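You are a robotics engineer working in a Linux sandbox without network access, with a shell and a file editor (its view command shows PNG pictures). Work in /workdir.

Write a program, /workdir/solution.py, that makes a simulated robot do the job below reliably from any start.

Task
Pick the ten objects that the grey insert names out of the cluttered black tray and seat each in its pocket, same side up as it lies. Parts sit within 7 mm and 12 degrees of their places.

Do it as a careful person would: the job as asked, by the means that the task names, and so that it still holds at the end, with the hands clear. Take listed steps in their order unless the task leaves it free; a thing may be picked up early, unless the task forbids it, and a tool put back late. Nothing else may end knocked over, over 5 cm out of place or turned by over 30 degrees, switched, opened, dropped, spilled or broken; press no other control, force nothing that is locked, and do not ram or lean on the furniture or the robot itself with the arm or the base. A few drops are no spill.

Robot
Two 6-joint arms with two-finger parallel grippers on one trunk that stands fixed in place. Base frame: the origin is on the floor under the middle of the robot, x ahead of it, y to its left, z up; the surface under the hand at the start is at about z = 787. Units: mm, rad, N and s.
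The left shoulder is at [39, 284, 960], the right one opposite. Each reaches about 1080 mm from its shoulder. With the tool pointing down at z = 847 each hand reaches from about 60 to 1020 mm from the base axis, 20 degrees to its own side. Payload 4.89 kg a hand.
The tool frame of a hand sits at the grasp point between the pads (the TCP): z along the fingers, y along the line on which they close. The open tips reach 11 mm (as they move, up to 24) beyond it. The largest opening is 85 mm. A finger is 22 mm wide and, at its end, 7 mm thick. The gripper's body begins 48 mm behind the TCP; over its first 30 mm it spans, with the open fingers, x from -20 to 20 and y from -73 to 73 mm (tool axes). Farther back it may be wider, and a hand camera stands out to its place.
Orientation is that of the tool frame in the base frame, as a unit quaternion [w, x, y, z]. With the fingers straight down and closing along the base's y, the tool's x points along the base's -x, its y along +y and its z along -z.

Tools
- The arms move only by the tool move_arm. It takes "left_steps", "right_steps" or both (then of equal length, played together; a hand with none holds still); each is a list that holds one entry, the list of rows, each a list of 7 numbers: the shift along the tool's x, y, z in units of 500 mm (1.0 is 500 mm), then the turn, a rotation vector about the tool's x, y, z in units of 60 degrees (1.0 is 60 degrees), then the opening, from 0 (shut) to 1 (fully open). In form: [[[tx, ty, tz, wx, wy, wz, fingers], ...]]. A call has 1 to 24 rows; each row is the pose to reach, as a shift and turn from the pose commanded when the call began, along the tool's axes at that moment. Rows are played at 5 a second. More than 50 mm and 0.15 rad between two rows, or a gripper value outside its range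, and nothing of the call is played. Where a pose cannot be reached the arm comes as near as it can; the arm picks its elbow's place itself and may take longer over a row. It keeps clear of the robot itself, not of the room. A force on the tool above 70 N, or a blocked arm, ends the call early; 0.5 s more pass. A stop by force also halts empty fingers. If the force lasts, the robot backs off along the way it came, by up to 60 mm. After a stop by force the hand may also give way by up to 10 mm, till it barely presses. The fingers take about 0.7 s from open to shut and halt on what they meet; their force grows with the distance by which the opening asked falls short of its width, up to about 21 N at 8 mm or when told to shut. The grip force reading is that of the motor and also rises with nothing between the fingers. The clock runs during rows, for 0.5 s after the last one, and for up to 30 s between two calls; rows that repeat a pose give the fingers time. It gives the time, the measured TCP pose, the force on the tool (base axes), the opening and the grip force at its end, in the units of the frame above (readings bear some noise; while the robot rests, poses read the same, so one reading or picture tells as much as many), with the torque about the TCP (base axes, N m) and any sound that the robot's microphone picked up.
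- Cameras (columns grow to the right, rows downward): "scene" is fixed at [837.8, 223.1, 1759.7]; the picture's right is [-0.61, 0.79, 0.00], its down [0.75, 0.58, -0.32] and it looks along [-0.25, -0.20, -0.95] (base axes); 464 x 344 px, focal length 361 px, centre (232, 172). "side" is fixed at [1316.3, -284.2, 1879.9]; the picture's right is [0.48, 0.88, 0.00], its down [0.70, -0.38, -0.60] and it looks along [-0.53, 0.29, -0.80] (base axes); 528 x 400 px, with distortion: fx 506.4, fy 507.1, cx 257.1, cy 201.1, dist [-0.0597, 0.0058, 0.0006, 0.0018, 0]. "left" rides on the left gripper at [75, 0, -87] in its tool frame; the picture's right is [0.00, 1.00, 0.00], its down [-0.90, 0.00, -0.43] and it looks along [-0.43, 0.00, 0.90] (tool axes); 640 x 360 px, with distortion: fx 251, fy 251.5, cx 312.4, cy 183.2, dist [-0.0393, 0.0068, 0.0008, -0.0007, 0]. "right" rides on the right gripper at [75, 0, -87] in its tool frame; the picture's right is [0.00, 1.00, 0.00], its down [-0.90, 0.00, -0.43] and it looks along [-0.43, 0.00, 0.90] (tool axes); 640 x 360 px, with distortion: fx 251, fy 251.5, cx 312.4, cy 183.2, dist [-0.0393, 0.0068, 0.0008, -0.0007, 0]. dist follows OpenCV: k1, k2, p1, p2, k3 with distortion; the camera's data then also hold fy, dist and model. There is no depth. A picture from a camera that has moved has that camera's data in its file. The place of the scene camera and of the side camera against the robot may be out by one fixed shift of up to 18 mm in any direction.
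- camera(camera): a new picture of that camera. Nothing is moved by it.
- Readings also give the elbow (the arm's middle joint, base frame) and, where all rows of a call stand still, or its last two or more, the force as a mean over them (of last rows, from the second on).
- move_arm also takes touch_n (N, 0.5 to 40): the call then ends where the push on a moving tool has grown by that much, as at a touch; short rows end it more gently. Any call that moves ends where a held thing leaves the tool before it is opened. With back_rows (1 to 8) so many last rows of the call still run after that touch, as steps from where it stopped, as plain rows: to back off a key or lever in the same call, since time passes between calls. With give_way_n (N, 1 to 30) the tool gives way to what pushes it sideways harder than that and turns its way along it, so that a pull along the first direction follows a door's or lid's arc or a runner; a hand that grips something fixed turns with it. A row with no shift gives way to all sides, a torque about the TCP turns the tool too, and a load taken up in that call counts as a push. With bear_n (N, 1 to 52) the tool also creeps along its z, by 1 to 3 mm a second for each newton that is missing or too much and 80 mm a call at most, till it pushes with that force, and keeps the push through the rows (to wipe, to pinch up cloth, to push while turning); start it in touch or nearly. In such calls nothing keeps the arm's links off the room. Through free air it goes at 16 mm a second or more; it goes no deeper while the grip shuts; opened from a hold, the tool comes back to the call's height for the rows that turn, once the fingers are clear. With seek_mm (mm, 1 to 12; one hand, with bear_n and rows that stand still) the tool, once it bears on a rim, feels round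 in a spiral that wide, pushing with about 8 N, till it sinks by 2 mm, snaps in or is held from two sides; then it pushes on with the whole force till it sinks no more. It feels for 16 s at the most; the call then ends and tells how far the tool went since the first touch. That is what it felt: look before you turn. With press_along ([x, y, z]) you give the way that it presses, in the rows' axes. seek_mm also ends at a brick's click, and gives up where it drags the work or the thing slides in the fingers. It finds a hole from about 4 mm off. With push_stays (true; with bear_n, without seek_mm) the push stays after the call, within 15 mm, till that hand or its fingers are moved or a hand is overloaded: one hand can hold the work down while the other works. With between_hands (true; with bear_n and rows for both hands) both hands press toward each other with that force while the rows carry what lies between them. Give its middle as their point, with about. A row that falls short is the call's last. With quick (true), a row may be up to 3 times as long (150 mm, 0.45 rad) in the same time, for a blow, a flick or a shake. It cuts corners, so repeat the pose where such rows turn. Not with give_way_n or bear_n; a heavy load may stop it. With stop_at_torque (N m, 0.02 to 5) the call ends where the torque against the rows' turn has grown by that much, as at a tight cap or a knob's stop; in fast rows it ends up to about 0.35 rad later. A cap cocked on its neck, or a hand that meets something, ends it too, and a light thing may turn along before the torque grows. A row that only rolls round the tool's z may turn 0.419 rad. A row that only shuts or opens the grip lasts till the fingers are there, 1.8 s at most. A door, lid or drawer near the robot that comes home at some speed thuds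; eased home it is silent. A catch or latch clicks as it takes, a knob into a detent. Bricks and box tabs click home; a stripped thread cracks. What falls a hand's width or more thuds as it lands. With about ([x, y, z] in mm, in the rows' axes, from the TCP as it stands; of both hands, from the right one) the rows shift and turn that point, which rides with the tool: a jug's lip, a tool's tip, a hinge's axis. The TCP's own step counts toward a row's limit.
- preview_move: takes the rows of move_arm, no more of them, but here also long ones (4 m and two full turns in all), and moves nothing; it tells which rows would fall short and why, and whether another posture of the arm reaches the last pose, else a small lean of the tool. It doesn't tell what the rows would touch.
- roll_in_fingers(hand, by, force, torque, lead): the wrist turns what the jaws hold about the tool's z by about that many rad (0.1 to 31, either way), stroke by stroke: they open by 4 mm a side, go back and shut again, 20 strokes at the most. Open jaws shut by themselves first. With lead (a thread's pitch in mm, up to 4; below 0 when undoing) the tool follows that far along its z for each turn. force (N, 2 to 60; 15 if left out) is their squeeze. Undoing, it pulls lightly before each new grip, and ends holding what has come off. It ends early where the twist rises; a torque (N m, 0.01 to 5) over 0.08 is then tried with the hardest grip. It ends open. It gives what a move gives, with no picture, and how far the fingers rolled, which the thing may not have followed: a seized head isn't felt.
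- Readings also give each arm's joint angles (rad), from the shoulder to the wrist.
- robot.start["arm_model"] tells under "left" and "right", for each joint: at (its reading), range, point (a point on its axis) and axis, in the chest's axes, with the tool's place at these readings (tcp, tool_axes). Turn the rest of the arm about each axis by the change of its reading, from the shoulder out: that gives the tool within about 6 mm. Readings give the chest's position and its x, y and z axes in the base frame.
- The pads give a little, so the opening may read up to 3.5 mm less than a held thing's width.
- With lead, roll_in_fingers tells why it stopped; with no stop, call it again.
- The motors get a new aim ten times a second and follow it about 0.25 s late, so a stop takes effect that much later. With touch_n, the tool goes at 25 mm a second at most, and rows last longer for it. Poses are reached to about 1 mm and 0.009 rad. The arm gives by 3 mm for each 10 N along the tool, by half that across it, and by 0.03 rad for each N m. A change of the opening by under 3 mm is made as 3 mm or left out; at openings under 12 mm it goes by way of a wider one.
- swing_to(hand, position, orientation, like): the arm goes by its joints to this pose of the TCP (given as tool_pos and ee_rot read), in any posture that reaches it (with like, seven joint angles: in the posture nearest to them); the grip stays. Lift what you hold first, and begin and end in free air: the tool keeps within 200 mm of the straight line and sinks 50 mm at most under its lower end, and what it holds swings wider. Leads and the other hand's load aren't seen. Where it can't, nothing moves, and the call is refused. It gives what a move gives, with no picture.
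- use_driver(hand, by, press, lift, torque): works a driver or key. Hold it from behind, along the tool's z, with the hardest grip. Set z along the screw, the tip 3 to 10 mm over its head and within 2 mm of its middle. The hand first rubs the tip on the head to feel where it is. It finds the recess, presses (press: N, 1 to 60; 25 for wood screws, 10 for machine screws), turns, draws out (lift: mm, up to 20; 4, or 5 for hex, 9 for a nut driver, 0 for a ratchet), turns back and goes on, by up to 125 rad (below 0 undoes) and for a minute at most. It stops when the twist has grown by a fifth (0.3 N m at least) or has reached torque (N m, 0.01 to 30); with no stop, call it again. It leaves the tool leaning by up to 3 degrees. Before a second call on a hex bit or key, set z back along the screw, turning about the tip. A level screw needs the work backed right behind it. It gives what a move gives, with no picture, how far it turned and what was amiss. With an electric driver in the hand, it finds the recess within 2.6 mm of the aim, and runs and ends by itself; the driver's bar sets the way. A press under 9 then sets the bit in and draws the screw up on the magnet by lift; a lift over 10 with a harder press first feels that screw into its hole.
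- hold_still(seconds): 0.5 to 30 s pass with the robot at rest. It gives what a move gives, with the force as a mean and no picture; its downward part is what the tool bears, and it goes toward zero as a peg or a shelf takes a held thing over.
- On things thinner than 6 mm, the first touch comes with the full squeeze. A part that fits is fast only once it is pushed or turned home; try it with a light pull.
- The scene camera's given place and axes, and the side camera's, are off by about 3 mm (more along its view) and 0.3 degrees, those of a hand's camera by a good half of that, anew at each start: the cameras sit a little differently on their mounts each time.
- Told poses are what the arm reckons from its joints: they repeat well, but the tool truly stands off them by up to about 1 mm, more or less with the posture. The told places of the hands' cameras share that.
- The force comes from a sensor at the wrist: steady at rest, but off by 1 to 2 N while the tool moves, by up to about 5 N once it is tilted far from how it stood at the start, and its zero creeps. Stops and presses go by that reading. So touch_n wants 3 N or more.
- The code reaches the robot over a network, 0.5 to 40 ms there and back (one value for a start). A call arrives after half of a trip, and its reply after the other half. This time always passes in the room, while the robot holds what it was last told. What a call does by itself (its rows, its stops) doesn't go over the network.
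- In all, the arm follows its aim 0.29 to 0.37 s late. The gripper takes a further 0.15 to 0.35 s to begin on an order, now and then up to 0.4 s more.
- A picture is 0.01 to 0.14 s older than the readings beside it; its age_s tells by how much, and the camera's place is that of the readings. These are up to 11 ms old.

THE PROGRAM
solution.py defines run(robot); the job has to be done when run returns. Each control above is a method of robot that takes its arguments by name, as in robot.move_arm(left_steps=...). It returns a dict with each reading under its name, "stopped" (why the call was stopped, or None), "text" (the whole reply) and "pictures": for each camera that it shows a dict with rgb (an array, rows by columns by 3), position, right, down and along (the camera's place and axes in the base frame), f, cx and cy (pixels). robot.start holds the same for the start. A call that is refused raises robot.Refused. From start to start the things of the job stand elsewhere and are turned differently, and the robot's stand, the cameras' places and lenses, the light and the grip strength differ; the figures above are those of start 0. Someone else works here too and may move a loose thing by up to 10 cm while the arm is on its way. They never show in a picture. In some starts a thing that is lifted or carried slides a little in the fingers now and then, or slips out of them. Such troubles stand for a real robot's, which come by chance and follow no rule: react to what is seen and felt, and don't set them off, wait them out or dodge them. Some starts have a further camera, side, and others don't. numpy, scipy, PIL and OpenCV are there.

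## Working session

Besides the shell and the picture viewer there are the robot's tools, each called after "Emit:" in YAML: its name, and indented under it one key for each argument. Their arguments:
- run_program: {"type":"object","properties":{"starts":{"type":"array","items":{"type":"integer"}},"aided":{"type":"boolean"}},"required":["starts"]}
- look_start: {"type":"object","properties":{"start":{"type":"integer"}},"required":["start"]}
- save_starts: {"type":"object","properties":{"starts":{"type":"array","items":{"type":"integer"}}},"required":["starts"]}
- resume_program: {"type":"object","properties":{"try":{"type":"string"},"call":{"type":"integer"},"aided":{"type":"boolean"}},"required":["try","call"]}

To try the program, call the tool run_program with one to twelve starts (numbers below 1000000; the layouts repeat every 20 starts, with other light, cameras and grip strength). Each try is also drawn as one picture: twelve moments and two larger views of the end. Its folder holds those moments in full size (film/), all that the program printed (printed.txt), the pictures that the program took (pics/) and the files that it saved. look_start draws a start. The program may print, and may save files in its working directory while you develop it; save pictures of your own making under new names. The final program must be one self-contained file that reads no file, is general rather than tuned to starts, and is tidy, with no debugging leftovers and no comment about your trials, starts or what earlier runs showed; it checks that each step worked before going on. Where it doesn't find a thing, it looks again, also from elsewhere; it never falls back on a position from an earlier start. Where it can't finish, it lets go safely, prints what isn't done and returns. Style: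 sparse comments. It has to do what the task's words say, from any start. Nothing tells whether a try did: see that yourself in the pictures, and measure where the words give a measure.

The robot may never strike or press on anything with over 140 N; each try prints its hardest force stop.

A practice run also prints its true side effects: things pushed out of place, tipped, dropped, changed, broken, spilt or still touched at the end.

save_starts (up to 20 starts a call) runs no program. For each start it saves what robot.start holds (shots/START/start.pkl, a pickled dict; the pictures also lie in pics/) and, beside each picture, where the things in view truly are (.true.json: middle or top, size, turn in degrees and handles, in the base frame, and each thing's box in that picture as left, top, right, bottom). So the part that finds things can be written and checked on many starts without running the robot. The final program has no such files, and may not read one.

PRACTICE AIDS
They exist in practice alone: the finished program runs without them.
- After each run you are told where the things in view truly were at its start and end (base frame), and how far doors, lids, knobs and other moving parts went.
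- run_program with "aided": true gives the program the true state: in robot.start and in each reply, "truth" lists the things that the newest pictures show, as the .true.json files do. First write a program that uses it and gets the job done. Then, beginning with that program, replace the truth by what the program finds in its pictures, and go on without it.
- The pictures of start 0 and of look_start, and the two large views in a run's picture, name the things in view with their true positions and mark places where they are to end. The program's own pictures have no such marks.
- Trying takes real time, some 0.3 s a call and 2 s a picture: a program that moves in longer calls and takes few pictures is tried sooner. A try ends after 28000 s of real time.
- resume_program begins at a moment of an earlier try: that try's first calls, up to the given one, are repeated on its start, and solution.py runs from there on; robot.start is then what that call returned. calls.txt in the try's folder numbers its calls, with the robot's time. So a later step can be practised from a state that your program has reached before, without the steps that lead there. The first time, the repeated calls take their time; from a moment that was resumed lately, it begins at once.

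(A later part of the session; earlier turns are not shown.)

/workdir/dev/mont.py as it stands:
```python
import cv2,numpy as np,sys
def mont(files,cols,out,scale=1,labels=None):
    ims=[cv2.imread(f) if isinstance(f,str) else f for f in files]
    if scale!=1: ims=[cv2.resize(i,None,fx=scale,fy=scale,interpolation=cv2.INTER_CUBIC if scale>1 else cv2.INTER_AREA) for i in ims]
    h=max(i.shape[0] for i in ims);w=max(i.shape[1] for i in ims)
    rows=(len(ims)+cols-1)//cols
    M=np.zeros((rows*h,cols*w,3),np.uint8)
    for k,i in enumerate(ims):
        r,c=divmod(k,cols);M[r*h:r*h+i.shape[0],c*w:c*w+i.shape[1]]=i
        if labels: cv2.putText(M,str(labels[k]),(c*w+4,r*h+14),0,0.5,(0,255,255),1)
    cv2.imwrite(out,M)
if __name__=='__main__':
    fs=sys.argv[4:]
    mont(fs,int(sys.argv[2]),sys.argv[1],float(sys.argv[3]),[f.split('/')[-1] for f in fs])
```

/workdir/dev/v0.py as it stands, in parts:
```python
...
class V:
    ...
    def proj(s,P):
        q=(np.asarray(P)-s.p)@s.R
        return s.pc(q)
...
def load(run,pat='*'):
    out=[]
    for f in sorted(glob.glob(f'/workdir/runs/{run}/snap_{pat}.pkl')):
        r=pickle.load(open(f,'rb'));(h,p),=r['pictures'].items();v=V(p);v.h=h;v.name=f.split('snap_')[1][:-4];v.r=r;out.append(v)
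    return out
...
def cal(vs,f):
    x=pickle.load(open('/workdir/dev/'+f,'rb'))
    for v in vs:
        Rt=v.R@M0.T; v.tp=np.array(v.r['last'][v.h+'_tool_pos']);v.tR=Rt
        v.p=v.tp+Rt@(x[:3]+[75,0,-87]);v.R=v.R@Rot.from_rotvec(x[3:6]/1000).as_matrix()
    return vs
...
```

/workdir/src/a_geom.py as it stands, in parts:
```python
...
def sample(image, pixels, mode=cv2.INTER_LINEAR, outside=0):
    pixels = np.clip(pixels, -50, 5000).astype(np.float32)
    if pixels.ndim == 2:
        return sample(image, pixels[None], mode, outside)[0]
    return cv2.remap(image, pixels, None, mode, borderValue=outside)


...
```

View /workdir/view/a.png

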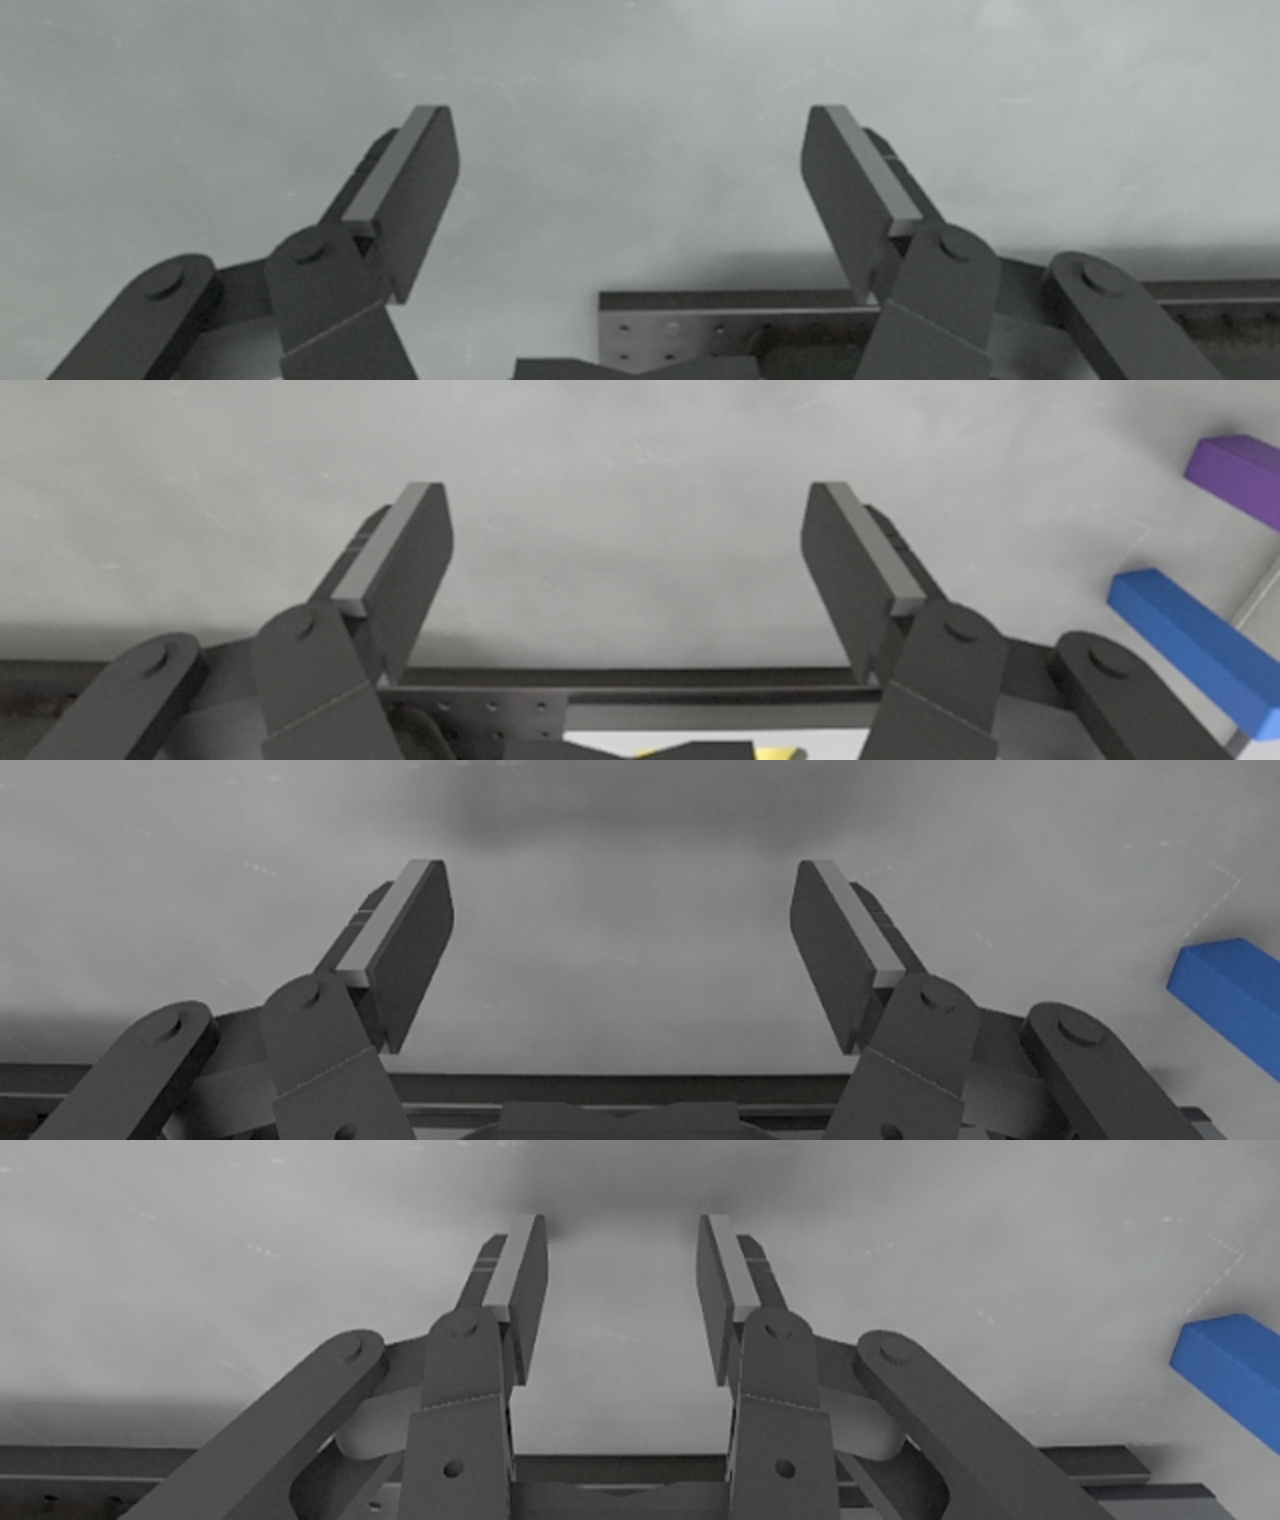

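```bash
cd /workdir/dev; cat > truth.py <<'EOF'
import json,glob
def truth(s):
    T={}
    for f in sorted(glob.glob(f'/workdir/shots/{s}/pics/*.true.json')):
        for t in json.load(open(f))['things']:
            T[t['name']+(str(t['centre']) if t['name']=='square peg' else '')]=t
    if 'kit insert' not in T:
        c=T['toy figure']['centre']; T['kit insert']={'centre':[c[0]+102,c[1]+390,809],'yaw':-90}
    return T
EOF
python c1.py
```

```text
0 [790.0, 320.0] [('right', [1.07, 1.01, 0.92], 169, 105), ('left', [1.05, 1.01, 0.95], 140, 92)]
1 [840.0, 270.0] [('right', [0.97, 1.03, 1.0], 31, 110), ('left', [1.01, 1.01, 0.98], 186, 119)]
2 [890.0, 270.0] [('right', [1.01, 1.02, 0.96], 24, 82), ('left', [0.98, 1.03, 0.99], 153, 103)]
3 [690.0, 170.0] [('right', [1.0, 1.01, 0.99], 0, 101), ('left', [0.99, 1.0, 1.0], 154, 99)]
4 [840.0, 170.0] [('right', [1.01, 1.0, 0.99], 198, 116), ('left', [0.96, 1.0, 1.04], 192, 128)]
5 [897.0, 367.0] [('right', [1.02, 1.01, 0.98], 0, 87), ('left', [1.01, 1.01, 0.98], 160, 108)]
6 [840.0, 270.0] [('right', [1.02, 1.02, 0.96], 0, 80), ('left', [1.01, 1.02, 0.97], 133, 90)]
7 [790.0, 170.0] [('right', [1.01, 1.02, 0.97], 28, 97), ('left', [1.0, 1.02, 0.98], 135, 84)]
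8 [840.0, 370.0] [('right', [1.0, 1.02, 0.99], 178, 105), ('left', [1.04, 1.01, 0.95], 169, 115)]
9 [790.0, 270.0] [('right', [0.97, 1.02, 1.02], 159, 98), ('left', [1.03, 1.0, 0.98], 154, 101)]
10 [740.0, 170.0] [('right', [1.03, 1.02, 0.95], 0, 132), ('left', [1.05, 1.03, 0.92], 211, 141)]
11 [840.0, 320.0] [('right', [1.01, 1.03, 0.96], 0, 106), ('left', [1.02, 1.03, 0.95], 148, 102)]
12 [740.0, 320.0] [('right', [1.0, 1.02, 0.98], 162, 94), ('left', [0.98, 1.02, 1.0], 145, 96)]
13 [790.0, 170.0] [('right', [1.02, 1.01, 0.97], 0, 90), ('left', [1.0, 1.02, 0.98], 131, 87)]
14 [840.0, 370.0] [('right', [1.06, 1.02, 0.92], 0, 117), ('left', [1.01, 1.02, 0.97], 175, 111)]
15 [790.0, 270.0] [('right', [0.99, 1.03, 0.98], 184, 101), ('left', [0.98, 1.03, 0.99], 165, 104)]
16 [740.0, 170.0] [('right', [1.03, 1.02, 0.95], 0, 110), ('left', [1.05, 1.02, 0.93], 177, 122)]
17 [840.0, 320.0] [('right', [1.01, 1.03, 0.96], 148, 85), ('left', [1.04, 1.02, 0.94], 125, 85)]
18 [740.0, 320.0] [('right', [1.02, 1.02, 0.97], 207, 130), ('left', [1.03, 1.01, 0.96], 160, 123)]
19 [740.0, 320.0] [('right', [1.05, 1.02, 0.93], 0, 129), ('left', [1.06, 1.02, 0.92], 173, 121)]
('spool', 'purple') 26 H [262. 263. 264. 265. 267.] 263.0 266.0 S [0.46 0.51 0.54 0.58 0.62] 0.45 0.59 V [ 60. 143. 236.] 78.0 258.0
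('cross', 'white') 35 H [ 10.  27.  39. 202. 239.] 19.0 254.0 S [0.02 0.03 0.06 0.1  0.13] 0.02 0.13 V [ 56. 148. 261.] 52.0 261.0
('hex', 'green') 26 H [130. 133. 135. 136. 137.] 129.0 137.0 S [0.43 0.49 0.54 0.59 0.68] 0.42 0.67 V [ 37. 129. 206.] 37.0 204.0
('step block', 'orange') 34 H [ 7.  8. 10. 12. 14.] 7.0 13.0 S [0.6  0.76 0.91 0.97 1.  ] 0.56 0.97 V [ 68. 146. 232.] 74.0 240.0
('figure', 'yellow') 34 H [48. 49. 50. 53. 64.] 49.0 66.0 S [0.36 0.51 0.6  0.66 0.72] 0.28 0.74 V [ 91. 215. 249.] 53.0 250.0
('stamp', 'white') 31 H [ 8. 11. 18. 34. 51.] 11.0 37.0 S [0.06 0.09 0.22 0.89 0.98] 0.07 0.97 V [ 51. 119. 211.] 65.0 204.0
('stamp', 'plum') 26 H [-15.  10.  15. 310. 315.] 11.0 311.0 S [0.12 0.16 0.26 0.91 0.98] 0.08 0.97 V [ 58. 103. 193.] 69.0 208.0
('tape', 'red') 16 H [ 1.  4.  5. 45. 61.] 2.0 50.0 S [0.45 0.59 0.73 0.86 0.94] 0.54 1.0 V [118. 216. 245.] 96.0 243.0
('connector', 'crimson') 15 H [ -5.  -4.  -3.  12. 228.] -4.0 227.0 S [0.6  0.66 0.74 0.84 0.96] 0.66 0.98 V [ 70. 146. 219.] 55.0 202.0
('stamp', 'clear') 19 H [ 11.  12.  18. 304. 311.] 11.0 309.0 S [0.08 0.15 0.71 0.96 0.98] 0.12 0.97 V [ 68. 100. 193.] 71.0 203.0
('hook pack', 'blue') 8 H [228. 228. 229. 230. 231.] 228.0 230.0 S [0.53 0.59 0.65 0.72 0.74] 0.57 0.74 V [134. 200. 229.] 134.0 229.0
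('hook pack', 'clear') 8 H [227. 228. 229. 230. 231.] 228.0 230.0 S [0.32 0.59 0.65 0.73 0.74] 0.59 0.74 V [134. 202. 230.] 135.0 229.0
```

```bash
cd /workdir/dev; cat > g1.py <<'EOF'
from c1 import *
from v0 import load,cal,mont
np.set_printoptions(suppress=True,linewidth=200)
ims=[];k=8
Zz,Yy=np.meshgrid(np.arange(40,-70,-1/k),np.arange(20,90,1/k),indexing='ij')
for v in cal(load('004_start3','014_fing'),'cal_c.pkl')+cal(load('007_start1','001_fing'),'cal1_c.pkl'):
    print(v.h,v.r['last'][v.h+'_gripper_width'])
    for s in (1,-1):
        P=np.stack([Zz*0+6,Yy*s,Zz],-1)@v.tR.T+v.tp
        ims.append(sample(v.rgb,v.proj(P),cv2.INTER_CUBIC).mean(2))
cs=[]
for im in ims:
    bg=np.median(im[100:200]); m=(im<(bg+50)/2).astype(np.uint8)
    c=max(cv2.findContours(m,0,1)[0],key=len); cs.append(c)
out=[]
for im in ims[:3]:
    o=np.dstack([im]*3).astype(np.uint8)
    out.append(o)
for c,col in zip(cs,[(0,0,255),(0,255,255),(255,0,0),(255,255,0)]): cv2.polylines(out[0],[c],True,col)
for c in cs[:2]:
    a=cv2.approxPolyDP(c,2.5,True)[:,0]; print([(round(20+x/k,1),round(40-y/k,1)) for x,y in a.tolist()])
mont(out,3,'../view/a.png')
# figure pocket
vs=cal(load('004_start3','*ins'),'cal_c.pkl'); print(pickle.load(open('cal_c.pkl','rb')).round(2))
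k=6
Xx,Yy=np.meshgrid(np.arange(-195,-30,1/k),np.arange(-145,0,1/k),indexing='ij')
L=[]
for v in vs:
    u=v.proj(np.stack([Xx+690,Yy+170,Xx*0+819],-1)); ok=(u[...,1]<205)&(u[...,1]>0)&(u[...,0]>0)&(u[...,0]<639)
    print(v.name,ok.mean().round(2),(v.p-[690,170,819]).round())
    f=sample(v.rgb,u,cv2.INTER_CUBIC).astype(float); y=(f[...,1]-f[...,2]); b=f[...,2]/np.median(f[...,2][ok&(y<10)]) if ok.mean()>.2 else None
    if b is not None: L.append(np.where(ok,np.clip(np.maximum(y/110,(1-b)/.5),0,1),np.nan))
A=np.nanmedian(L,0); o=np.dstack([np.nan_to_num(A)*255]*3).astype(np.uint8)
c=max(cv2.findContours((A>.5).astype(np.uint8),0,1)[0],key=len); a=cv2.approxPolyDP(c,3,True); cv2.polylines(o,[a],True,(0,0,255))
print([(round(-195+y/k+112,1),round(-145+x/k+72,1)) for x,y in a[:,0].tolist()])
cv2.imwrite('../view/b.png',o)
EOF
python g1.py
```

```text
left 85.3
left 85.1
[(45.0, 14.8), (43.2, 12.4), (36.8, -3.0), (34.6, -10.1), (34.4, -39.4), (36.8, -39.6), (34.8, -42.0), (28.6, -41.9), (23.6, -41.0), (23.2, -41.4), (23.1, -40.9), (20.0, -41.0), (20.0, -69.9), (89.9, -69.9), (89.9, -52.5), (89.1, -53.0), (82.1, -52.9), (82.8, -48.5), (79.6, -48.1), (80.2, -46.6), (81.9, -46.2), (84.4, -44.6), (86.0, -42.8), (82.9, -41.9), (80.4, -42.1), (81.2, -36.8), (80.6, -33.2), (79.0, -31.2), (75.5, -29.6), (72.0, -30.1), (68.4, -32.8), (61.5, -30.2), (61.4, -28.0), (60.2, -25.1), (57.0, -22.6), (57.0, 0.9), (55.2, 5.4), (53.8, 5.6), (52.8, 5.0), (53.0, -21.4), (52.6, -21.9), (47.9, -22.0), (47.9, 14.2), (47.4, 14.8)]
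[(44.8, 14.4), (43.0, 11.9), (36.1, -4.1), (34.2, -10.2), (33.8, -39.1), (30.8, -40.1), (30.2, -39.6), (27.2, -39.6), (26.4, -39.0), (24.8, -39.0), (22.2, -39.9), (21.5, -39.5), (20.0, -39.8), (20.0, -69.9), (89.9, -69.9), (89.9, -33.4), (82.1, -33.2), (80.8, -34.0), (78.4, -31.1), (75.0, -29.8), (71.1, -30.5), (68.1, -32.9), (61.2, -30.5), (61.0, -27.4), (60.0, -25.2), (56.8, -22.9), (56.9, -10.5), (56.5, -9.8), (56.9, -6.4), (56.4, -5.8), (56.9, -4.8), (56.9, 0.5), (54.8, 5.4), (53.2, 5.4), (52.6, 4.5), (52.6, -21.8), (47.6, -22.0), (47.9, 13.8), (47.1, 14.4)]
[   0.77    0.54   -3.34    2.01    2.51   -3.58  689.92  169.86  819.38   -0.42 -130.08   39.83  104.74   39.86 -112.06  111.92  142.67   42.87   31.86  -98.07   93.84   66.79   39.99   89.9
   77.9    65.98  149.94  -98.1    63.8    75.63    4.94   -8.19   26.26  150.11   91.98   18.63   80.01   -8.15   20.43  150.      9.82   36.81   16.7 ]
000_ins 1.0 [-129.    1.  326.]
001_ins 0.71 [-130.  -70.  192.]
002_ins 0.72 [-131.   81.  193.]
003_ins 0.33 [ 10. -60. 192.]
004_ins 0.34 [ 10.  61. 193.]
005_ins 0.0 [120.  61. 193.]
006_ins 0.0 [118.  -9. 192.]
007_ins 0.04 [-81.   1. 187.]
008_ins 0.2 [ 64. -44. 218.]
009_ins 0.58 [-97. -43. 218.]
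010_ins 0.68 [-95.  43. 218.]
011_ins 0.91 [ 65.  44. 219.]
012_ins 0.0 [116.  29. 219.]
013_ins 0.45 [-25.  30. 219.]
[(-74.7, 38.0), (-73.7, 17.7), (-66.3, 12.5), (-61.8, 6.8), (-52.3, 3.7), (-49.8, 0.0), (-51.8, -3.8), (-62.7, -8.0), (-66.3, -13.5), (-70.7, -15.2), (-73.8, -18.7), (-74.0, -39.7), (-72.2, -42.3), (-68.5, -44.5), (-54.5, -43.2), (-49.8, -44.7), (-42.3, -41.8), (-14.3, -35.8), (-7.3, -35.8), (-4.3, -37.5), (-3.8, -40.5), (-10.3, -47.8), (-8.8, -53.7), (1.3, -63.0), (14.5, -62.7), (18.2, -59.5), (19.8, -54.2), (25.7, -50.0), (27.7, -43.7), (43.2, -18.3), (46.7, -17.3), (50.8, -19.2), (56.8, -19.3), (65.0, -16.3), (69.3, -12.8), (74.0, -3.3), (73.8, 2.3), (70.3, 10.7), (67.8, 13.3), (58.0, 18.3), (58.5, 17.2), (52.2, 18.0), (45.7, 16.0), (41.8, 18.0), (26.0, 48.7), (19.2, 53.2), (17.3, 56.7), (16.7, 60.0), (14.2, 61.8), (-0.3, 61.8), (-4.0, 56.7), (-9.2, 52.7), (-10.7, 46.7), (-4.8, 39.5), (-5.2, 37.0), (-7.8, 35.2), (-12.5, 35.0), (-44.7, 41.7), (-49.8, 44.0), (-57.3, 42.8), (-67.3, 44.2), (-72.3, 41.8)]
```

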